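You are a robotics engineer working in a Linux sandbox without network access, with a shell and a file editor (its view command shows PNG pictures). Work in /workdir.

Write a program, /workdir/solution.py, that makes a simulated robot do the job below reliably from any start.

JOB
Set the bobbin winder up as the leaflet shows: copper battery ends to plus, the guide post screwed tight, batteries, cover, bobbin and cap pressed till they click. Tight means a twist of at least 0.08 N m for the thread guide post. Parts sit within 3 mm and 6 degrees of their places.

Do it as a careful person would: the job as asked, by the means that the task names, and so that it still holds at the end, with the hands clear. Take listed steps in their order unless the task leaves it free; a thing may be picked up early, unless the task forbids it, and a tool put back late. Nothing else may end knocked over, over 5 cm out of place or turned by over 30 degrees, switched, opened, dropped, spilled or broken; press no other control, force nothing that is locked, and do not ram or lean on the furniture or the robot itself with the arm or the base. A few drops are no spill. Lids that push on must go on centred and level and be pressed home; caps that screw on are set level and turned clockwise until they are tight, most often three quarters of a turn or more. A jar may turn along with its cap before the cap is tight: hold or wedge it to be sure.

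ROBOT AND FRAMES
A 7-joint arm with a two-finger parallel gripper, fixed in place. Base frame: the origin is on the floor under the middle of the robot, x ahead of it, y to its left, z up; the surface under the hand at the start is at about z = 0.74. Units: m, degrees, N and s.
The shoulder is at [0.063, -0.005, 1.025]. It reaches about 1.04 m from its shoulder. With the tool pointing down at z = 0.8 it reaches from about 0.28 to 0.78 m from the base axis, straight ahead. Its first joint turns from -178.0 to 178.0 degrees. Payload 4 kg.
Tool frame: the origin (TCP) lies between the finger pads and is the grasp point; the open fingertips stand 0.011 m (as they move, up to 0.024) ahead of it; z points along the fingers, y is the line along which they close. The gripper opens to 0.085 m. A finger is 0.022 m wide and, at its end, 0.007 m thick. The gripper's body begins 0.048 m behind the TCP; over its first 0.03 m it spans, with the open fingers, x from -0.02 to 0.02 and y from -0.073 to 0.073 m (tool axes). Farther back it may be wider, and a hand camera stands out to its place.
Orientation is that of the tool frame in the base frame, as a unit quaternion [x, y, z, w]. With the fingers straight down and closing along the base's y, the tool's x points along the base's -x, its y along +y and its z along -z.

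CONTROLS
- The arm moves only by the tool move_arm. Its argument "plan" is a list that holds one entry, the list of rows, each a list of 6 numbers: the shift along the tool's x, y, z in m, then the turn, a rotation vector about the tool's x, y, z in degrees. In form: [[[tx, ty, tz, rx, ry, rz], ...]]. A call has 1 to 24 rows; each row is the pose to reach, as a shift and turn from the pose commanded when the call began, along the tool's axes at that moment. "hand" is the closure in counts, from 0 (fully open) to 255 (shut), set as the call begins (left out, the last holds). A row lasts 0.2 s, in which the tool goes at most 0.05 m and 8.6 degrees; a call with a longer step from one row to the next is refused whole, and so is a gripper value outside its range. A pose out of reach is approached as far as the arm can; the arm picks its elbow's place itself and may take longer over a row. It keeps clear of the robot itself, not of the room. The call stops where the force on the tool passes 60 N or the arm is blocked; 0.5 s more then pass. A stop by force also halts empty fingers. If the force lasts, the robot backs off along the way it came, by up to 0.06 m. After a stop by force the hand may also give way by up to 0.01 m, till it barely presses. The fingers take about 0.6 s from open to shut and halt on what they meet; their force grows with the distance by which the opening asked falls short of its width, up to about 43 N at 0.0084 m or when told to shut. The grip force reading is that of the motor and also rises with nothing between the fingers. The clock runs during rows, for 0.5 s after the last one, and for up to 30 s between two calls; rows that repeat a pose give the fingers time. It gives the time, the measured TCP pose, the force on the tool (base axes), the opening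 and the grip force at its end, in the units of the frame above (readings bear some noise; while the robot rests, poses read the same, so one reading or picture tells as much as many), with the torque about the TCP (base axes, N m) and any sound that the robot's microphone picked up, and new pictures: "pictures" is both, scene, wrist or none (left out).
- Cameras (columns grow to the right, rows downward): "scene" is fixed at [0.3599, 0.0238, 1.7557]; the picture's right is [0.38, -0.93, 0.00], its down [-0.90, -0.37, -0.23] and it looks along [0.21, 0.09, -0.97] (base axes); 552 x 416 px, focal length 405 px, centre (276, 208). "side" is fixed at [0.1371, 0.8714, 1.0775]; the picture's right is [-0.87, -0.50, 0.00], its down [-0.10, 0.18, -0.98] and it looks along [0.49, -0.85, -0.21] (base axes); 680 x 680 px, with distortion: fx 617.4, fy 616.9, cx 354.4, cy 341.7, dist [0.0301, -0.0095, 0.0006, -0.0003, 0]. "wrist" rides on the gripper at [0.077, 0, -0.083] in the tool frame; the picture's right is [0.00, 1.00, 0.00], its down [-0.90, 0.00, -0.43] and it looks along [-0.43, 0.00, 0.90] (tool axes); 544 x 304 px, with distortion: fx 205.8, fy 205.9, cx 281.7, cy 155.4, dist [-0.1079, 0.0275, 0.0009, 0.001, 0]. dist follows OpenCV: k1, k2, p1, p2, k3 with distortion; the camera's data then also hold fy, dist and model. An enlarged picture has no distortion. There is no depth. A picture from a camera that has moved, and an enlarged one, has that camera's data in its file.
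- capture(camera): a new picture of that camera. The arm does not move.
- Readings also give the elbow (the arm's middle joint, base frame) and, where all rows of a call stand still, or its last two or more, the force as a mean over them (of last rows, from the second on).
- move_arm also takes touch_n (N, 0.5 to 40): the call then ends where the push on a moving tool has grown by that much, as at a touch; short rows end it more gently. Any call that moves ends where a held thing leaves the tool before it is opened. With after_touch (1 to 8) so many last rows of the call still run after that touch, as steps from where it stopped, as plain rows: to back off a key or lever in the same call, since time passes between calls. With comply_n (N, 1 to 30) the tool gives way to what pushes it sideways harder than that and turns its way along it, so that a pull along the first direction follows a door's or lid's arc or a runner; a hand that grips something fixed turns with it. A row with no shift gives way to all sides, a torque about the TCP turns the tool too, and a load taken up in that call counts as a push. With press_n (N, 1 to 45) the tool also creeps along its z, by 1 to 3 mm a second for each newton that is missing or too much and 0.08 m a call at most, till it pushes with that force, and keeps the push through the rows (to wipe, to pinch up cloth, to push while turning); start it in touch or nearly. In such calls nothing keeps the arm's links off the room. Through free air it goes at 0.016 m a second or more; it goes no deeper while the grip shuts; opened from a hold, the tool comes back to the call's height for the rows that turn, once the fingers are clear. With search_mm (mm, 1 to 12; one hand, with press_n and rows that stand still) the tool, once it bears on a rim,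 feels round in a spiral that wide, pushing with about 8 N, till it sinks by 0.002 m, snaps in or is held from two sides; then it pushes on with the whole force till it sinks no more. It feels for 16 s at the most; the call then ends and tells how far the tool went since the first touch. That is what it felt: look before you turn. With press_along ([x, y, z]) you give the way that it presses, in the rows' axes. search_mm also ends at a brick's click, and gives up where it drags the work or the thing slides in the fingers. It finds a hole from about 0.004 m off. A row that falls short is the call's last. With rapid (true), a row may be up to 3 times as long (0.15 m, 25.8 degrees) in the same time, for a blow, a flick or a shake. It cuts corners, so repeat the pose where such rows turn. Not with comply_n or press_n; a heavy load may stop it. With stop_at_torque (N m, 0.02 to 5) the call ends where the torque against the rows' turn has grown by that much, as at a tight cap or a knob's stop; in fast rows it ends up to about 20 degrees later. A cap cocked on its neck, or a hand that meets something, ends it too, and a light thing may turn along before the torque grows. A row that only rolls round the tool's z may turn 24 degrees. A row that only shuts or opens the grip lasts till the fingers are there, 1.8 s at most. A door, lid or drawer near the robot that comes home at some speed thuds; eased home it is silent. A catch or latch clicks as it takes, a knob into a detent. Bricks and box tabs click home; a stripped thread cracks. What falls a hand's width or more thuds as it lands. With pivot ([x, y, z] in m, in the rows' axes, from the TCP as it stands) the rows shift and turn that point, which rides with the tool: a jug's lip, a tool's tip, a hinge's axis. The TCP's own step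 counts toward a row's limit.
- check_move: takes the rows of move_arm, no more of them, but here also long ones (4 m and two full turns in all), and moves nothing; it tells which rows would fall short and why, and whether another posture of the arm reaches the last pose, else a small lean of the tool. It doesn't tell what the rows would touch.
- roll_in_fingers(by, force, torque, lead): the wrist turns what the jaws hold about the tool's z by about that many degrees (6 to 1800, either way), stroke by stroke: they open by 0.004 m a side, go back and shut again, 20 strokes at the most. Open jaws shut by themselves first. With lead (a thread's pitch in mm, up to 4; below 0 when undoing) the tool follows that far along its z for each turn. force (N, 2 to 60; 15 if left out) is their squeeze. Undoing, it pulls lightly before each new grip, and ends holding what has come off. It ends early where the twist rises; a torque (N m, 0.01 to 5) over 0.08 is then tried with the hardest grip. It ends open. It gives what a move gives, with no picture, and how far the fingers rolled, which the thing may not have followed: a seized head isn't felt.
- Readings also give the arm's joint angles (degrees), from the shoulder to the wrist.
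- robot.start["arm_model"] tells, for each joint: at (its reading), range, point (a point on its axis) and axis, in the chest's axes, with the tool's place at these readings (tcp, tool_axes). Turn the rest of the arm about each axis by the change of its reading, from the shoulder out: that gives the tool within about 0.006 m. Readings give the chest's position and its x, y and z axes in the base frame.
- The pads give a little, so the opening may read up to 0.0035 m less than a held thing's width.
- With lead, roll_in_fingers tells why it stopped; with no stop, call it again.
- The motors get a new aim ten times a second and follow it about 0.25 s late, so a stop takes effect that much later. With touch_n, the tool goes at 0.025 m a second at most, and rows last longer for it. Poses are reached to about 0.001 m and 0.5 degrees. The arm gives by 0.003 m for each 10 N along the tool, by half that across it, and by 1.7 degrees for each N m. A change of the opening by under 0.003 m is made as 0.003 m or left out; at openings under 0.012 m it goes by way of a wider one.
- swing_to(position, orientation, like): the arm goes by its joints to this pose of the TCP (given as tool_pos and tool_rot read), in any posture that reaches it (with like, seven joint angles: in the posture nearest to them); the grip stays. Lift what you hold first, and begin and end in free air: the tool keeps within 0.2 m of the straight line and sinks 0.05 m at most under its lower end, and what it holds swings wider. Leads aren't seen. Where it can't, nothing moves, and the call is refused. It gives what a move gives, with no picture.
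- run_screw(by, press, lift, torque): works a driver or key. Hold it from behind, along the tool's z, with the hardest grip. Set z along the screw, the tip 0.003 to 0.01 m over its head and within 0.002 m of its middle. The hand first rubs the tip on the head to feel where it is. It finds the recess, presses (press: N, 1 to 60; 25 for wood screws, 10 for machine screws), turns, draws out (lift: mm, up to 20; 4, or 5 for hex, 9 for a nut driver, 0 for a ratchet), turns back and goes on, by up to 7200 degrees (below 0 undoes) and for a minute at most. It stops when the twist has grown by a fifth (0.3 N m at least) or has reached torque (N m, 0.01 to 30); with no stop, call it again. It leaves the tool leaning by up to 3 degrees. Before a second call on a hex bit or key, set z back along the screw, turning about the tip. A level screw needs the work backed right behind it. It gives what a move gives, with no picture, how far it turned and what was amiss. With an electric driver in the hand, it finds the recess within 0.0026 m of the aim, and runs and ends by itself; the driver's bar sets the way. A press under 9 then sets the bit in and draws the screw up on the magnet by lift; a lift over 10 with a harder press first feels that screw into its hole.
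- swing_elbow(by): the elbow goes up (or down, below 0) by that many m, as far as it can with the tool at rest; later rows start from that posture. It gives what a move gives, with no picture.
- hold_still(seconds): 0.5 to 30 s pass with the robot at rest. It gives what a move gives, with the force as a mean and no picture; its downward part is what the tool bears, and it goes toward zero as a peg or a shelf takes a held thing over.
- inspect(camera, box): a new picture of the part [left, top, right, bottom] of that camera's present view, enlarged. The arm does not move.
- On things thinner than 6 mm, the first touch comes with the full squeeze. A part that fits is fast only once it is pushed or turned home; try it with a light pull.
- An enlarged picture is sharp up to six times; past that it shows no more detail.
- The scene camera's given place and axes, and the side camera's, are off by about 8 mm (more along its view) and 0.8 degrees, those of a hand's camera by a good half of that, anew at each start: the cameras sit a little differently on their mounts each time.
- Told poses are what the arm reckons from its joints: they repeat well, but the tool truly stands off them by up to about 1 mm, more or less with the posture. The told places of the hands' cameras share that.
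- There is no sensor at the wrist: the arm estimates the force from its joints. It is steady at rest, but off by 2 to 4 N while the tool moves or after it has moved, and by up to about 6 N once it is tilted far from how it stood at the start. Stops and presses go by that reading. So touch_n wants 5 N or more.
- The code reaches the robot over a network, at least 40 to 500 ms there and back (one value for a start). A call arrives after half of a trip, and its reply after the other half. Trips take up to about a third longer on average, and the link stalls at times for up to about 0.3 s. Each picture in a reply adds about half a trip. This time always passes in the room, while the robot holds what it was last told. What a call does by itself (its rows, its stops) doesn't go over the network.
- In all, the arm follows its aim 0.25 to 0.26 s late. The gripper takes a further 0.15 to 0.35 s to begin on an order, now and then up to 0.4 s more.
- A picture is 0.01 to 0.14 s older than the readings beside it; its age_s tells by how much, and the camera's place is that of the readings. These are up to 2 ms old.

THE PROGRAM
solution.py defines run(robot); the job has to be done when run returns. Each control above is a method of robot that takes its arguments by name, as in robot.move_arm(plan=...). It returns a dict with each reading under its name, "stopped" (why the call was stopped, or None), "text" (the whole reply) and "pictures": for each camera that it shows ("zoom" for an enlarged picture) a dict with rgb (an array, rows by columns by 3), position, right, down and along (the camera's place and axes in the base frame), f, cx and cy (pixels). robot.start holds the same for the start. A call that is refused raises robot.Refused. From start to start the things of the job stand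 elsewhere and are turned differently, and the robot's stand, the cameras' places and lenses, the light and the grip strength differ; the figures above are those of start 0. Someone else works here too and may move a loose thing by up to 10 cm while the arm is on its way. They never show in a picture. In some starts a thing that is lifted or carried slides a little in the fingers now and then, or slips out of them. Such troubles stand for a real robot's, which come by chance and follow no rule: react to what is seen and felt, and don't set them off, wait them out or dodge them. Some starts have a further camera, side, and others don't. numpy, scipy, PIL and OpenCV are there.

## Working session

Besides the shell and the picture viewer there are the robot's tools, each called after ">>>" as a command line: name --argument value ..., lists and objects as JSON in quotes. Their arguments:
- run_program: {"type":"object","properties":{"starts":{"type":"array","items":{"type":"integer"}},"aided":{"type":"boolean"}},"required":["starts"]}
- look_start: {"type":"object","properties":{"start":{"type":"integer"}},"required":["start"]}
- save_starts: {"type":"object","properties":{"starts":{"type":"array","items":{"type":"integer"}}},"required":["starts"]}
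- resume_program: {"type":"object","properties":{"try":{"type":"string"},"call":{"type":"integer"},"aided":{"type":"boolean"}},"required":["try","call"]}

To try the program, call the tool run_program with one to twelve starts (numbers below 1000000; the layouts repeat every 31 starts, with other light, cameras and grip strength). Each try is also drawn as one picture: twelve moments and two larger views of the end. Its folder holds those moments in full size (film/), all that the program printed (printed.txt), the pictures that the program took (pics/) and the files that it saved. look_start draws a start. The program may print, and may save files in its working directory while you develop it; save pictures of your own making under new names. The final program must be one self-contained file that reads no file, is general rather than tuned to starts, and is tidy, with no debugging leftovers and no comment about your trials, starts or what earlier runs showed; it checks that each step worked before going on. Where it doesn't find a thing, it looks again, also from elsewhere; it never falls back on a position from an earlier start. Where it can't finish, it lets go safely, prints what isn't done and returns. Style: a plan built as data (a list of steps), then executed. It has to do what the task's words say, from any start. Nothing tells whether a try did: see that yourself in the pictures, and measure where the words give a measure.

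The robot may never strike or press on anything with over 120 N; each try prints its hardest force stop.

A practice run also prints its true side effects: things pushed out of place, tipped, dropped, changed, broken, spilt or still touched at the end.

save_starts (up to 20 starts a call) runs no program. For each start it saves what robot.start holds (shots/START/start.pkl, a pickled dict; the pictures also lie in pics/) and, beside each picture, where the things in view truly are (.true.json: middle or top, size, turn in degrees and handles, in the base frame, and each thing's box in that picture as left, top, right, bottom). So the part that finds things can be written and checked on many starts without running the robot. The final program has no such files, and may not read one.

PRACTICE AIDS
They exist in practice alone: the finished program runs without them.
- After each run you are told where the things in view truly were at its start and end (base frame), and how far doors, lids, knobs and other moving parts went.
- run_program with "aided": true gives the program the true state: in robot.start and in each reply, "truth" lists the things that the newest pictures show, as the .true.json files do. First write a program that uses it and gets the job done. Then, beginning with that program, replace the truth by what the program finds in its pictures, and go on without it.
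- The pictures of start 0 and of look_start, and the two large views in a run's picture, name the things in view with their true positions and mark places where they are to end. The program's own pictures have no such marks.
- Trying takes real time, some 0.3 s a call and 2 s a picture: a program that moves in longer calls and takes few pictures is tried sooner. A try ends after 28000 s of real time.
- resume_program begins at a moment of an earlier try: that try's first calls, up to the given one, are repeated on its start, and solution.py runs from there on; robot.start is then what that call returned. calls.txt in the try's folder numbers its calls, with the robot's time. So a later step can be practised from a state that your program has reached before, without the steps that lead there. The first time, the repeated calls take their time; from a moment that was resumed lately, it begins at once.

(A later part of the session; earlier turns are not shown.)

```bash
cd /workdir; ps aux | grep -E "labb|python" | head; cat src/10_geom.py src/20_vision.py src/25_fit.py
```

```text
agent    12676  0.0  0.0   4320  2656 ?        S    14:35   0:00 grep -E labb|python
"""Sets up the bobbin winder: batteries, cover, guide post, bobbin, spool and cap.

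Every thing is a small painted model that is fitted to the hand camera's pictures. The same models tell which
grasps and routes are clear. PLAN, near the end, lists the steps; Job carries them out and checks each.
"""
import contextlib
import functools
import itertools
from dataclasses import dataclass

import cv2
import numpy as np
from scipy.spatial.transform import Rotation

MM = 0.001
X, Y, Z = np.eye(3)


class Trouble(Exception):
    """Something did not go as it should."""


class Slipped(Trouble):
    """The held part has left the fingers."""


class Balked(Trouble):
    """The hand could not get to a pose."""

    def __init__(self, words, goal):
        super().__init__(words)
        self.goal = goal


# ---------------------------------------------------------------- geometry

def unit(v):
    v = np.asarray(v, float)
    return v / np.maximum(np.linalg.norm(v, axis=-1, keepdims=True), 1e-12)


def rotation(vector):
    """The matrix of a rotation vector in degrees."""
    return cv2.Rodrigues(np.radians(vector))[0]


def turn(axis, degrees):
    return rotation(unit(axis) * degrees)


def turn_of(R):
    """The rotation vector of a matrix, in degrees."""
    return Rotation.from_matrix(R).as_rotvec(degrees=True)


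def angle(a, b):
    return float(np.degrees(np.arccos(np.clip(unit(a) @ unit(b), -1, 1))))


def heading(v):
    return float(np.degrees(np.arctan2(v[1], v[0])))


def wrap(degrees):
    return (degrees + 180) % 360 - 180


def align(a, b):
    """The smallest rotation that takes direction a to direction b."""
    axis = np.cross(a, b)
    if np.linalg.norm(axis) < 1e-9:
        axis = np.cross(a, X if abs(a[0]) < 0.9 else Y)
    return turn(axis, angle(a, b))


def grid(middle, half_x, half_y, pitch):
    """Points on a rectangle about a pose, in the plane of its x and y."""
    xs, ys = (np.arange(-(half // pitch), half // pitch + 1) * pitch for half in (half_x, half_y))
    return middle(np.stack(np.meshgrid(xs, ys, 0), -1).reshape(-1, 3))


class Pose:
    """A rigid placement: position p and axes R."""

    def __init__(self, p=(0, 0, 0), R=None):
        self.p = np.array(p, float)
        self.R = np.eye(3) if R is None else np.array(R, float)

    def __matmul__(self, other):
        return Pose(self(other.p), self.R @ other.R)

    def __call__(self, points):
        return np.asarray(points) @ self.R.T + self.p

    @property
    def inv(self):
        return Pose(-self.R.T @ self.p, self.R.T)

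    @property
    def axis(self):
        return self.R[:, 2]

    def moved(self, shift):
        return Pose(self.p + shift, self.R)

    def turned(self, R, about=None):
        about = self.p if about is None else about
        return Pose(about + R @ (self.p - about), R @ self.R)


# ---------------------------------------------------------------- shapes and their outlines in a picture

# Each paint is the mix of log red, green and blue in which it stands out from what is around it.
PAINTS = {
    "ground": (0, 0, 0), "chrome": (0, 0, 0), "teal": (-1, 0.6, 0.4), "blue": (-1, 0, 1),
    "copper": (1, -0.2, -0.8), "red": (1.2, -1.4, 0.2), "black": (-1.1, 0, 0.2),
    "white": (-0.3, 0, 0.8), "steel": (-1, 0, 1.2), "mat": (1, -2, 1),
}
PAINT_NAMES = list(PAINTS)
PAINT_MIX = np.array(list(PAINTS.values()), np.float32)
CHROME = PAINT_NAMES.index("chrome")


def lathe(paint, *profile, at=(0, 0)):
    """A convex turned piece from (radius, height) pairs in mm."""
    a = np.linspace(0, 2 * np.pi, 48, endpoint=False)
    rings = [np.c_[at[0] + r * np.cos(a), at[1] + r * np.sin(a), np.full_like(a, z)] for r, z in profile]
    return np.vstack(rings) * MM, PAINT_NAMES.index(paint), max(r for r, _ in profile) * MM


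def block(paint, xs, ys, zs, rounding=0.0):
    """A box piece from its ranges in mm, with rounded edges if asked."""
    low, high = np.sort([xs, ys, zs]).T
    signs = np.array(list(itertools.product((-1, 1), repeat=3)))
    corners = (low + high) / 2 + signs * ((high - low) / 2 - rounding)
    if rounding:
        octant = unit([v for v in itertools.product(range(5), repeat=3) if sum(v) == 4])
        corners = (corners[:, None] + rounding * signs[:, None] * octant).reshape(-1, 3)
    return corners * MM, PAINT_NAMES.index(paint), rounding * MM


class Shape:
    """A thing as a union of painted convex pieces that are stacked along its z, seen before a backdrop.

    Lower than `sheen` mm under its origin it mirrors the ground, so its borders there may be of any colour.
    Elsewhere a step of another colour than the expected one counts by `lenience`.
    """

    def __init__(self, *pieces, backdrop="ground", sheen=np.inf, lenience=0.0):
        self.pieces, self.sheen, self.lenience = pieces, sheen, lenience
        clouds, paints, roundings = zip(*pieces)
        self.points = np.vstack(clouds)
        self.first = np.cumsum([0] + [len(cloud) for cloud in clouds])
        self.paints = np.array(paints + (PAINT_NAMES.index(backdrop),))
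        self.roundings = np.array(roundings)
        self.low = np.array([cloud.min(0) for cloud in clouds])
        self.high = np.array([cloud.max(0) for cloud in clouds])
        self.bounds = self.low.min(0), self.high.max(0)
        self.radius = np.linalg.norm(self.points, axis=1).max()

    def lenient(self):
        """The same shape before an unknown backdrop."""
        return Shape(*self.pieces, sheen=self.sheen, lenience=0.25)

    def resting(self, spot, R):
        """The pose in which the shape, turned by R, rests on a spot."""
        return Pose(spot - Z * (self.points @ R[2]).min(), R)

    def distances(self, points):
        """How far each point (rows) is from each piece (columns); below zero inside."""
        def outside(a, b):
            return np.hypot(np.maximum(a, 0), np.maximum(b, 0)) + np.minimum(np.maximum(a, b), 0)

        x, y, z = np.moveaxis(np.abs(points[:, None] - (self.low + self.high) / 2) - (self.high - self.low) / 2, -1, 0)
        return outside(outside(x + self.roundings, y + self.roundings) - self.roundings, z)

    def outline(self, pose, view, spacing):
        """Points along the paint borders that the view shows, about `spacing` pixels apart."""
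        eye = pose.inv(view.camera.p)
        gap = np.abs(np.clip(eye, self.low, self.high) - eye)
        order = np.lexsort((-np.hypot(gap[:, 0], gap[:, 1]), -gap[:, 2].round(6)))
        pixels, depth = view.project(pose(self.points))
        pixels = np.clip(pixels, -5000, 5000)
        labels = np.full(view.size[::-1], -1, np.int16)
        rows = []
        for k in order if depth.min() > 0.02 else ():
            own = pixels[self.first[k]:self.first[k + 1]].astype(np.float32)
            hull = self.first[k] + cv2.convexHull(own, returnPoints=False)[:, 0]
            cv2.fillConvexPoly(labels, (pixels[hull] * 16).round().astype(np.int32), int(k), shift=4)
            after = np.roll(hull, -1)
            ends = np.cumsum(np.linalg.norm(pixels[after] - pixels[hull], axis=1))
            at = np.arange(spacing / 2, ends[-1], spacing)
            i = np.searchsorted(ends, at)
            begin = np.r_[0, ends][i]
            rows.append(np.c_[np.full(len(at), k), hull[i], after[i], (at - begin) / (ends[i] - begin)])
        rows = np.vstack(rows) if rows else np.zeros((0, 4))
        piece, a, b = rows[:, :3].astype(int).T
        local = self.points[a] + rows[:, 3:] * (self.points[b] - self.points[a])
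        pixel, _ = view.project(pose(local))
        normal = unit(pixels[b] - pixels[a])[:, ::-1] * (1, -1)
        inner, outer = (labels[tuple(np.clip((pixel + side * normal).round().astype(int), 0,
                                             np.array(view.size) - 1).T[::-1])] for side in (-1.5, 1.5))
        keep = (inner == piece) & (self.paints[outer] != self.paints[piece]) & view.shows(pose(local))
        paints = self.paints[piece], self.paints[outer]
        mix = PAINT_MIX[paints[0]] - PAINT_MIX[paints[1]]
        mix[(paints[0] == CHROME) & (outer < 0) | (local @ pose.R[2] < -self.sheen * MM)] = 0
        return Outline(local[keep], pixel[keep], normal[keep], mix[keep], self.lenience)


class Outline:
    """Border points: place on the shape, pixel, outward normal and the colour step to expect."""

    def __init__(self, local, pixel, normal, mix, lenience):
        self.local, self.pixel, self.normal, self.mix, self.lenience = local, pixel, normal, mix, lenience

    def __len__(self):
        return len(self.local)


class View:
    """An enlarged picture. `mount` is the camera's error; `blocks` are (pose, low, high) boxes in front of it."""

    def __init__(self, picture, mount=None, blocks=()):
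        self.rgb = cv2.GaussianBlur(np.asarray(picture["rgb"], np.float32), (0, 0), 0.7)
        self.size = self.rgb.shape[1::-1]
        axes = Rotation.from_matrix(np.c_[picture["right"], picture["down"], picture["along"]]).as_matrix()
        self.told = Pose(picture["position"], axes)
        self.mount = mount or Pose()
        self.f = picture["f"]
        self.centre = np.array([picture["cx"], picture["cy"]]) - 0.5
        self.blocks = blocks

    @property
    def camera(self):
        return self.told @ self.mount

    def project(self, points):
        seen = self.camera.inv(points)
        depth = seen[..., 2]
        return seen[..., :2] / np.maximum(depth, 1e-3)[..., None] * self.f + self.centre, depth

    def on_level(self, pixel, height):
        """Where the ray through a pixel meets a level plane."""
        camera = self.camera
        ray = camera.R @ np.r_[(pixel - self.centre) / self.f, 1]
        return camera.p + ray * (height - camera.p[2]) / ray[2]

    def scale(self, point):
        """Pixels per metre at a point."""
        return self.f / max(self.project(point)[1], 0.02)

    def shows(self, points):
        """Which points are in the picture and not behind a block."""
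        pixel, depth = self.project(points)
        free = (depth > 0) & np.all((pixel > 3) & (pixel < np.array(self.size) - 4), axis=-1)
        for pose, low, high in self.blocks:
            eye = pose.inv(self.camera.p)
            ray = pose.inv(points) - eye + 1e-9
            t0, t1 = (low - eye) / ray, (high - eye) / ray
            enter, leave = np.minimum(t0, t1).max(-1), np.maximum(t0, t1).min(-1)
            free &= ~((enter < leave) & (enter < 1) & (leave > 0))
        return free

    def sample(self, pixels):
        pixels = pixels.astype(np.float32)
        return cv2.remap(self.rgb, pixels[..., 0], pixels[..., 1], cv2.INTER_LINEAR, borderMode=cv2.BORDER_REPLICATE)

    def tints(self, points):
        """The log colours at which points show."""
        return np.log(self.sample(self.project(points)[0][None])[0] + 10)

    def edges(self, outline, reach):
        """Look up to `reach` pixels along each normal for the expected step: its offset and how clear it is."""
        pad = 3
        n = int(np.ceil(reach)) + pad
        steps = np.arange(-n, n + 1)
        line = outline.pixel[:, None] + steps[None, :, None] * outline.normal[:, None]
        along = outline.normal[:, None, ::-1] * (1, -1)
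        colours = sum(self.sample(line + s * along) for s in (-1.5, 0, 1.5)) / 3
        logs = np.log(colours + 10)
        drop = logs[:, :-4] - logs[:, 4:]
        any_colour = np.where(outline.mix.any(1), outline.lenience, 0.4)[:, None] * np.linalg.norm(drop, axis=-1)
        step = np.maximum(np.einsum("ijk,ik->ij", drop, outline.mix), any_colour)
        peak = (step[:, 1:-1] >= step[:, :-2]) & (step[:, 1:-1] > step[:, 2:])
        near = np.exp(-0.5 * (steps[pad:-pad] / max(reach, 2)) ** 2)
        merit = np.where(peak, np.sqrt(np.clip(step[:, 1:-1], 0, 0.6)), 0) * near
        best = merit.argmax(1) + pad
        each = np.arange(len(best))
        clear = np.where(merit.max(1) > 0, np.clip((step[each, best - 2] - 0.03) / 0.12, 0, 1), 0)
        around = colours[each[:, None], best[:, None] + np.arange(-pad, pad + 1)]
        slope = np.maximum(np.einsum("ijk,ik->ij", np.diff(around, axis=1), around[:, -1] - around[:, 0]), 0) ** 2
        fine = slope @ np.arange(0.5 - pad, pad) / (slope.sum(1) + 1e-9)
        return steps[best] + fine, clear


def scan(shape, turns, spots, view, blur):
    """How well a view bears out the shape in each of the turns (rows), resting on each of the spots (columns)."""
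    middle = spots.mean(0)
    sigma = max(0.8, blur * view.scale(middle))
    logs = cv2.GaussianBlur(np.log(view.rgb + 10), (0, 0), sigma)
    slopes = [cv2.Sobel(logs, -1, dx, 1 - dx, scale=0.32 * np.hypot(sigma, 1)) for dx in (1, 0)]
    scores = np.zeros((len(turns), len(spots)))
    for k, R in enumerate(turns):
        pose = shape.resting(middle, R)
        outline = shape.outline(pose, view, max(2.0, shape.radius * view.scale(middle) / 6))
        if len(outline) < 8:
            continue
        pixels = view.project((spots - middle)[:, None] + pose(outline.local))[0].astype(np.float32)
        drop = -sum(cv2.remap(slope, pixels, None, cv2.INTER_LINEAR) * normal[:, None].astype(np.float32)
                    for slope, normal in zip(slopes, outline.normal.T))
        step = np.einsum("ijk,jk->ij", drop, outline.mix)
        painted = outline.mix.any(1)
        step[:, ~painted] = 0.3 * np.abs(drop[:, ~painted].sum(-1))
        if shape.lenience:
            step = np.maximum(step, shape.lenience * np.linalg.norm(drop, axis=-1))
        weight = np.where(painted, 1, 0.4)
        votes = np.tanh(step / 0.2) * weight / weight.sum()
        lopsided = np.linalg.norm(votes @ (outline.normal - weight @ outline.normal / weight.sum()), axis=1)
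        scores[k] = votes.sum(1) - lopsided
    return scores


def support(shape, pose, views):
    """The share of the shape's borders that the views bear out."""
    shares = []
    for view in views:
        scale = view.scale(pose.p) * MM
        outline = shape.outline(pose, view, 4)
        if len(outline) < 12:
            return 0.0
        slack = max(1.2, (0.22 + 7 * min(shape.radius, 0.06)) * scale)
        offset, clear = view.edges(outline, 2 * slack)
        weight = np.where(outline.mix.any(1), 1, 0.4)
        shares.append(weight @ (clear * np.exp(-0.5 * (offset / slack) ** 2)) / weight.sum())
    return float(np.mean(shares))


def likeliest(pairs):
    """Of (support, pose) pairs, the one with the most support."""
    return max(pairs, key=lambda pair: pair[0], default=(0.0, None))


def fit(shape, pose, views, reaches, give=(0.02, 0.02, 0.02, 30, 30, 30), frame=None, anchor=None, mount=False):
    """Move a shape till its borders lie on the edges in the views.

    `reaches` are the search widths of the rounds in mm. `give` is how far the pose may leave `anchor`
    (three shifts in m, three turns in degrees) along the axes `frame`. With `mount`, the error of the hand
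    camera's mounting is found along with the pose and left in the views.
    """
    anchor = anchor or pose
    frame = np.eye(3) if frame is None else frame
    prior = np.zeros((12, 12))
    prior[:6, :6] = np.kron(np.eye(2), frame.T) / np.r_[give[:3], np.radians(give[3:])][:, None]
    prior[6:, 6:] = np.diag([1 / 0.005] * 3 + [1 / 0.01] * 3) * (1 if mount else 1e6)
    for reach in reaches:
        matches = []
        for view in views:
            pixels = max(2.0, reach * MM * view.scale(pose.p))
            outline = shape.outline(pose, view, 5)
            if len(outline):
                offset, clear = view.edges(outline, pixels)
                matches.append((view, outline, outline.pixel + offset[:, None] * outline.normal, clear, pixels))
        for _ in range(4):
            own = views[0].mount
            state = np.r_[pose.p - anchor.p, np.radians(turn_of(pose.R @ anchor.R.T)),
                          own.p, np.radians(turn_of(own.R))]
            state[6:] *= mount
            H, g = prior.T @ prior, prior.T @ prior @ state
            for view, outline, found, clear, pixels in matches:
                points, camera = pose(outline.local), view.camera
                pixel, depth = view.project(points)
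                miss = np.sum((pixel - found) * outline.normal, axis=1)
                pull = np.c_[outline.normal * view.f, -np.sum((pixel - view.centre) * outline.normal, axis=1)]
                pull /= np.maximum(depth, 0.02)[:, None]
                world = pull @ camera.R.T
                J = np.c_[world, np.cross(points - pose.p, world), -pull, -np.cross(camera.inv(points), pull)]
                soft = max(0.7, pixels / 4)
                weight = clear / (1 + (miss / soft) ** 2) / (4 * soft ** 2)
                H += J.T @ (J * weight[:, None])
                g += J.T @ (miss * weight)
            step = -np.linalg.solve(H, g)
            pose = Pose(pose.p + step[:3], Rotation.from_rotvec(step[3:6]).as_matrix() @ pose.R)
            if mount:
                own = own @ Pose(step[6:9], Rotation.from_rotvec(step[9:]).as_matrix())
                for view in views:
                    view.mount = own
    return pose
```

```bash
cd /workdir; cat src/30_models.py src/35_kinds.py src/40_arm.py
```

```text
# ---------------------------------------------------------------- the winder and its parts (sizes in mm)

BAY, SPINDLE, STUD, PIN = (48, 2), (-12, -24), (-66, -26), (-52, 24)
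SLOTS = (BAY[1] - 12.8, BAY[1] + 12.8)
BARE = (-10, 22), (-40, -4), (-78, 4)
LEDGES = 6, 12, 18, 25  # the heights at which a part may come to lie on the bay or its cover


def winder_shape():
    """The winder; its origin is the middle of its deck, and x points to the battery bay."""
    x = BAY[0]
    pieces = [block("white", (-95, 95), (-50, 50), (-30, 0), 5.8),
              lathe("teal", (7.9, 0), (7.9, 7.4), at=SPINDLE),
              lathe("chrome", (3, 7.4), (3, 17.7), (1.8, 19.7), at=SPINDLE),
              lathe("chrome", (7.1, 0), (7.1, 2.9), at=STUD),
              lathe("chrome", (2.6, 2.9), (2.6, 10), (2, 11), at=STUD),
              lathe("chrome", (3, 0), (3, 52), (1.7, 54), at=PIN)]
    for side, y in zip((-1, 1), SLOTS):
        pieces += [block("black", (x + side * 26.5, x + side * 30), (BAY[1] - 23.8, BAY[1] + 23.8), (0, 15.6)),
                   block("black", (x - 14, x + 1.7), (y - 7, y + 7), (0.1, 0.1)),
                   block("copper", (x + 1.7, x + 14), (y - 7, y + 7), (0.1, 0.1)),
                   block("white", (x + 4.5, x + 11.5), (y - 1, y + 1), (0.2, 0.2)),
                   block("white", (x + 7, x + 9), (y - 3.5, y + 3.5), (0.2, 0.2)),
                   block("white", (x - 11.2, x - 4.8), (y - 1, y + 1), (0.2, 0.2))]
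        for end in (-1, 1):
            span = (x + end * 15.1, x + end * 20.9)
            pieces.append(block("chrome", span, (y - 7.6, y + 7.6), (0, 3.7)))
            pieces += [block("black", span, (y + s * 7.6, y + s * 10.6), (0, 11.3)) for s in (-1, 1)]
    return Shape(*pieces)


WINDER = winder_shape()
BATTERY = Shape(lathe("blue", (6.6, -25), (7.2, -24.4), (7.2, 11)),
                lathe("copper", (7.2, 11), (7.2, 23.5), (6.4, 24.3)))
COVER = Shape(block("teal", (-33.7, 33.7), (-27.3, 27.3), (-12, 12.6), 3.4), sheen=8)
POST = Shape(lathe("chrome", (7, -16), (7, -7)), lathe("chrome", (7, -7), (10, -4.8), (3, -2.8)),
             lathe("chrome", (3, -1.9), (10, 0.1)), lathe("black", (10, 0.1), (11, 2.6), (11, 16)))
BOBBIN = Shape(lathe("steel", (10.35, -4.9)), lathe("steel", (4.3, -4.9), (4.3, 5.8)), lathe("steel", (10.35, 5.85)),
               lathe("black", (3.2, 5.9)))
SPOOL = Shape(lathe("black", (3.6, -21.1)), lathe("white", (16, -21), (16, -18)), lathe("red", (15, -18), (15, 18)),
              lathe("white", (16, 18), (16, 21)), lathe("black", (3.6, 21.1)))
CAP = Shape(lathe("teal", (15, -8), (15, -6.2), (8.6, -3.9)), lathe("teal", (8.6, -3.9), (8.2, 7), (7.2, 8)),
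            lathe("black", (3.2, 8.1)))
MAT = Shape(block("mat", (-120, 120), (-270, 270), (-9, 0)))
LEAFLET = Shape(block("white", (0, 2), (-210, 210), (0, 282)))
SHIRT = Shape(lathe("teal", (95, 0), (95, 25), (50, 70)))


@dataclass(frozen=True)
class Grip:
    """A way to take a thing; lengths are in mm.

    across: the thing's axis along which the fingers close. at: where on its z they do.
    bite: how far the fingertips go past that point. depth: how far down its z from there the pads may reach.
    steepest: the greatest slant of the fingers to its z.
    """
    across: str
    width: float
    bite: float
    at: float = 0
    depth: float = 99
    steepest: float = 180

    def tools(self, slants):
        """The tool's poses in the thing's axes."""
        facing = Pose(R={"x": turn(Z, 90), "y": np.eye(3), "z": turn(X, 90)}[self.across])
        for slant, flip in itertools.product((0,) if self.across == "z" else slants, (0, 180)):
            R = DOWN @ turn(Y, slant) @ turn(Z, flip)
            corner = self.bite * np.cos(np.radians(slant)) + 11 * np.sin(np.radians(slant))
            point = (self.at + max(0, corner - self.depth) * (slant < 70)) * MM * Z
            if slant <= self.steepest:
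                yield facing @ Pose(point + R[:, 2] * (self.bite * MM - fingertip(self.width * MM)), R)


@dataclass(frozen=True, eq=False)
class Kind:
    """What is known beforehand of a kind of thing; lengths are in mm.

    grain: the pitch at which it is searched for.
    rests: the ways it may lie, as (tilt, first heading, last heading) from the mat's heading.
    askew: further ways in which it may lie on the battery bay.
    grips: the best first. stopovers: the ways to set it down for a new grasp, as (tilt, headings, height).
    berth: extra room that the hand gives it. slack: by how much the fingers open to let it go.
    pivot: where on its z the piece lies that looks alike from either end, if there is one.
    """
    shape: Shape
    grain: float
    rests: tuple
    grips: tuple = ()
    stopovers: tuple = ()
    askew: tuple = ()
    is_round: bool = True
    berth: float = 0
    slack: float = 8
    pivot: float = 0

    def tipped(self, tilt):
        """Its orientations when tipped toward x; a thing that is not round may be tipped over either edge."""
        return [turn(Y, tilt) @ turn(Z, spin) for spin in ((0, 90) if tilt and not self.is_round else (0,))]

    def turns(self, pitch, ahead, on_bay):
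        """The orientations to try in a search."""
        step = np.clip(np.degrees(1.5 * pitch / self.shape.radius), 2, 30)
        return np.array([turn(Z, ahead + swing) @ R
                         for tilt, first, last in self.rests + (self.askew if on_bay else ())
                         for R in self.tipped(tilt) for swing in np.arange(first, last + 1e-6, step)])

    def tumbles(self):
        """Orientations of every sort, about as far apart as its grain tells them."""
        step = np.degrees(1.5 * self.grain * MM / self.shape.radius)
        return np.array([turn(Z, swing) @ turn(Y, tilt) @ turn(Z, spin)
                         for tilt in np.arange(15, 180 if self.is_round else 90, 15)
                         for swing in np.arange(0, 360, max(step, 15) / np.sin(np.radians(tilt)))
                         for spin in np.arange(0, 1 if self.is_round else 180, step)])

    def differs(self, a, b):
        """Whether it is turned clearly differently in two poses."""
        return angle(a.axis, b.axis) > 20 or not self.is_round and 20 < angle(a.R[:, 0], b.R[:, 0]) < 160

    def spins(self):
        """The turns about its own z that leave it as it was."""
        return [Pose(R=turn(Z, a)) for a in range(0, 360, 15 if self.is_round else 180)]


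UPRIGHT, UPENDED = (0, 0, 0), (180, 0, 0)
STAND, LAY = (0, (0,), 0), (90, (-50, 0, 50), 0)
LEAN = (42, (-120, -60, 0, 60, 120, 180), 0)  # a flat part tips back onto its base from this
LAY_ACROSS = (90, (-90, -60, 60, 90), 0)  # so laid, a battery can be taken either way round
LAY_ANYHOW = (90, (-130, -90, 0, 90, 130), 5)
KINDS = {
    "mat": Kind(MAT, 12, ((0, -90, 90),)),
    "leaflet": Kind(LEAFLET, 8, ((20, -24, 24),), berth=-1),
    "shirt": Kind(SHIRT, 20, (UPRIGHT,)),
    "winder": Kind(WINDER, 7, ((0, 0, 359),)),
    "battery": Kind(BATTERY, 5, ((90, 0, 359),),
                    (Grip("y", 14.4, 4), Grip("z", 50, 4), Grip("y", 14.4, 4, at=17), Grip("y", 14.4, 4, at=-17)),
                    (LAY_ACROSS,), askew=((67, 0, 359), (113, 0, 359)), berth=-2.5, slack=4, pivot=-7),
    "cover": Kind(COVER, 6, ((0, 0, 179), (90, 0, 179)),
                  (Grip("y", 55.2, 4), Grip("x", 68, 4)), ((0, (0, 90), 0), LAY, LAY_ANYHOW),
                  askew=((20, 0, 359),), is_round=False),
    "post": Kind(POST, 4, (UPRIGHT, (77, 0, 359), (90, 0, 359), (115, 0, 359), UPENDED),
                 (Grip("y", 21.6, 6.5, at=9), Grip("z", 32, 6.5)), (STAND, LAY, LAY_ANYHOW), pivot=8),
    "bobbin": Kind(BOBBIN, 4, (UPRIGHT, (35, 0, 359), (90, 0, 179)),
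                   (Grip("y", 20.2, 3.3, depth=3.8), Grip("z", 11, 3.3)), (STAND, LEAN, LAY)),
    "spool": Kind(SPOOL, 5, (UPRIGHT, (90, 0, 179)),
                  (Grip("y", 31.4, 8, at=10), Grip("z", 42, 8)), (STAND, LAY, LAY_ANYHOW)),
    "cap": Kind(CAP, 4, (UPRIGHT, (35, 0, 359), (117, 0, 359), UPENDED),
                (Grip("y", 16.4, 5, at=3, depth=6, steepest=65), Grip("y", 30, 4, at=-7)),
                (STAND, LEAN, LAY, LAY_ANYHOW)),
}


# ---------------------------------------------------------------- the arm and its hand camera

SHOULDER = np.array([0.06, 0, 1.025])
UPPER_ARM, FOREARM, WRIST_TO_TCP = 0.4208, 0.3143, 0.3095
WIDE_OPEN = 0.0853
DOWN = np.diag([-1.0, 1, -1])


def fingertip(width):
    """How far the fingertips stand ahead of the TCP at an opening."""
    splay = 0.0371 - (0.085 - width) / 2
    return 0.0107 + 0.95 * (np.sqrt(0.0568 ** 2 - splay ** 2) - 0.043)


def finger_boxes(width):
    """The fingers and their links as (low, high) boxes in the tool's axes."""
    tip, half = fingertip(width) / MM, width / 2 / MM
    sections = [(11, half, half + 8, tip - 5, tip), (11, half, half + 10.5, tip - 12, tip - 5),
                (11, half, half + 13, tip - 38, tip - 12), (14, half, half + 31, tip - 56, tip - 38),
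                (20, half, max(half + 31, 64), -95, tip - 56)]
    return [np.sort([(-x, side * y0, z0), (x, side * y1, z1)], axis=0) * MM
            for x, y0, y1, z0, z1 in sections for side in (-1, 1)]


BODY_BOXES = np.array([[(-20, -38, -95), (20, 38, -48)], [(-42, -42, -360), (42, 42, -95)],
                       [(-55, -20, -118), (-26, 20, -80)], [(38, -15, -125), (96, 15, -79)],
                       [(30, -49, -158), (76, 49, -134)]]) * MM


@functools.lru_cache(maxsize=None)
def hand_points(millimetres):
    """Points on the surface of the hand at an opening, closer together near the fingertips."""
    clouds = []
    for low, high in [*finger_boxes(millimetres * MM), *BODY_BOXES]:
        spacing = np.interp(-high[2], (0, 0.04, 0.1), (0.004, 0.007, 0.016))
        lines = [np.linspace(a, b, 2 + int((b - a) / spacing)) for a, b in zip(low, high)]
        points = np.stack(np.meshgrid(*lines), -1).reshape(-1, 3)
        clouds.append(points[np.any((points == low) | (points == high), axis=1)])
    return np.vstack(clouds)


def outward(point):
    """The level direction from the shoulder to a point."""
    return unit((point - SHOULDER) * (1, 1, 0))


def pokes(point):
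    """Tool poses, variously leant and rolled, that have the shut fingertips at a point."""
    for lean, roll in itertools.product((0, 10, 20), range(-90, 91, 15)):
        R = turn(np.cross(outward(point), Z), lean) @ turn(Z, heading(outward(point)) + roll + 180) @ DOWN
        yield Pose(point - fingertip(0) * R[:, 2], R)


def stance(pose):
    """A tool pose as position, lean and roll. The roll is nil with the camera on the far side."""
    lean = align(-Z, pose.axis)
    return np.r_[pose.p, turn_of(lean)[:2], wrap(heading(lean.T @ pose.R[:, 0]) - heading(outward(pose.p)))]


def between(start, goal, step, degrees=8):
    """Evenly spaced tool poses up to a goal, rolling the way that keeps the last joint off its stops."""
    def pose_at(s):
        return Pose(s[:3], rotation([s[3], s[4], 0]) @ turn(Z, s[5] + heading(outward(s[:3])) + 180) @ DOWN)

    a, b = stance(start), stance(goal)
    rough = [pose_at(s) for s in np.linspace(a, b, 9)]
    swing = 8 * max(np.linalg.norm(turn_of(p.R.T @ q.R)) for p, q in zip(rough, rough[1:]))
    count = int(max(np.linalg.norm(goal.p - start.p) / step, swing / degrees)) + 1
    return [pose_at(s) for s in np.linspace(a, b, count + 1)[1:]]


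def posture(pose):
    """About the joint angles that reach a tool pose with the elbow up."""
    wrist = pose.p - WRIST_TO_TCP * pose.axis - SHOULDER
    span = np.linalg.norm(wrist)
    at_shoulder, at_wrist = (np.degrees(np.arccos(np.clip((a * a + span * span - b * b) / (2 * a * span), -1, 1)))
                             for a, b in ((UPPER_ARM, FOREARM), (FOREARM, UPPER_ARM)))
    hand = (turn(Z, heading(wrist)) @ turn(Y, angle(wrist, Z) + at_wrist)).T @ pose.axis
    return [heading(wrist), angle(wrist, Z) - at_shoulder, 0, at_shoulder + at_wrist, 0,
            heading(hand[::-2]), stance(pose)[5]]


def strain(pose, allowance=0.0):
    """How awkward a tool pose is for the arm: about 1 is much, and infinite is too much."""
    span, tilt = np.linalg.norm(pose.p - WRIST_TO_TCP * pose.axis - SHOULDER), angle(pose.axis, -Z)
    if not 0.29 - 0.02 * allowance < span < 0.728 + 0.005 * allowance or tilt > 66 + 5 * allowance:
        return np.inf
    swivel, pitch, _, _, _, bend, roll = posture(pose)
    if max(abs(swivel) / 100, abs(bend) / 108) > 1 + 0.055 * allowance:
        return np.inf
    if abs(roll) > 145 + 15 * allowance or pitch < 8 - 6 * allowance:
        return np.inf
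    return ((tilt / 60) ** 2 + (roll / 145) ** 4 + 0.1 * (roll / 145) ** 2 + 0.5 * (max(0, span - 0.69) / 0.04) ** 2
            + np.interp(bend, (-10, 30), (0.5, 0)) + np.interp(pitch, (8, 20), (0.3, 0))
            + np.interp(abs(swivel), (60, 100), (0, 0.4)) * (1 + 2 * (roll / 145) ** 2))


class Arm:
    """The robot's controls in terms of poses. Rows start from the measured pose, which takes out its lag."""

    def __init__(self, robot):
        self.robot = robot
        self.clicks = 0
        self.gripped = 0.0  # the width of what the fingers shut on
        self.read(robot.start)
        self.lens = robot.start["pictures"]["wrist"]
        self.eye = self.pose.inv @ View(self.lens).told
        self.mount = Pose()

    def read(self, reply):
        self.pose = Pose(reply["tool_pos"], Rotation.from_quat(reply["tool_rot"]).as_matrix())
        self.width, self.joints = reply["width"], reply["joint angles"]
        self.clicks += "snap" in reply["text"]
        return reply

    def follow(self, poses, **options):
        """Go through poses. Tells whether a touch that was asked for ended the move."""
        for first in range(0, len(poses), 22):
            steps = [self.pose.inv @ pose for pose in poses[first:first + 22]]
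            rows = [np.r_[step.p, turn_of(step.R)].tolist() for step in steps + steps[-1:]]
            reply = self.read(self.robot.move_arm(plan=[rows], **options))
            if self.width < self.gripped - 0.004:
                self.gripped = 0.0
                raise Slipped("the part has slipped out of the fingers")
            if "as much as was asked" in (reply["stopped"] or ""):
                return True
            if reply["stopped"]:
                raise Trouble(reply["stopped"])
            if "out of reach" in reply["text"]:
                raise Balked("a pose was out of reach", poses[-1])
        return False

    def move(self, goal, step=0.03):
        self.follow(between(self.pose, goal, step))

    def feel(self, goal, force, step=0.002):
        """Creep toward a goal till the push has grown by `force`. Tells whether it has."""
        step = max(step, np.linalg.norm(goal.p - self.pose.p) / 21.5)
        return self.follow(between(self.pose, goal, step), touch_n=force)

    def jaws(self, width):
        counts = int(np.clip(round(255 * (1 - width / WIDE_OPEN)), 0, 255))
        self.read(self.robot.move_arm(plan=[[[0] * 6] * 2], hand=counts))
        self.gripped = 0.0 if width else self.width

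    def twist(self, degrees, **options):
        """One stroke on a screw head, clockwise if positive, ending open. Tells whether the twist has risen."""
        reply = self.read(self.robot.roll_in_fingers(by=degrees, **options))
        self.gripped = 0.0
        if "hold nothing" in (reply["stopped"] or ""):
            raise Slipped("there is nothing between the fingers to turn")
        return "twist" in (reply["stopped"] or "")

    def raise_elbow(self):
        """Bring a drifted elbow back up, unless a straight wrist would flip. Tells whether the joints have room."""
        if abs(self.joints[2]) > 30 and abs(self.joints[5]) > 25:
            self.read(self.robot.swing_elbow(by=0.3))
        return np.all(np.abs(self.joints)[[2, 4, 6]] < (90, 120, 165))

    def swing(self, goal):
        """Go to a pose by the joints, into the posture with the elbow up. Tells whether the arm could."""
        position, orientation = goal.p.tolist(), Rotation.from_matrix(goal.R).as_quat().tolist()
        try:
            self.read(self.robot.swing_to(position=position, orientation=orientation, like=posture(goal)))
        except self.robot.Refused:
            return False
        return True

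    def aimed(self, target, distance, tilt, side=0):
        """The tool pose that shows a target well above the fingers in the picture."""
        R = turn(Z, heading(outward(target)) + side + 180) @ DOWN @ turn(Y, tilt)
        ray = R @ self.eye.R @ unit([0, -0.22, 1])
        return Pose(target - distance * ray - R @ self.eye.p, R)

    def look(self, point=None, size=None):
        """The hand camera's whole view, or the part of it that shows `size` metres about a point."""
        whole = np.array(self.lens["rgb"].shape[1::-1], float)
        middle, half = whole / 2, whole / 2
        if point is not None:
            seen = (self.pose @ self.eye @ self.mount).inv(point)
            ray = seen[:2] / seen[2]
            k1, k2 = self.lens["dist"][:2]
            middle = ray * (1 + k1 * (ray @ ray) + k2 * (ray @ ray) ** 2) * self.lens["f"]
            half = half * np.clip(size / seen[2] * self.lens["f"] / whole[1], 1 / 6, 1)
            middle = np.clip(middle + (self.lens["cx"], self.lens["cy"]), half, whole - half)
        reply = self.robot.inspect(camera="wrist", box=np.r_[middle - half, middle + half].tolist())
        self.clicks += "snap" in reply["text"]
        blocks = [(self.pose, low - 0.7 * MM, high + 0.7 * MM) for low, high in finger_boxes(self.width)]
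        return View(reply["pictures"]["zoom"], self.mount, blocks)
```

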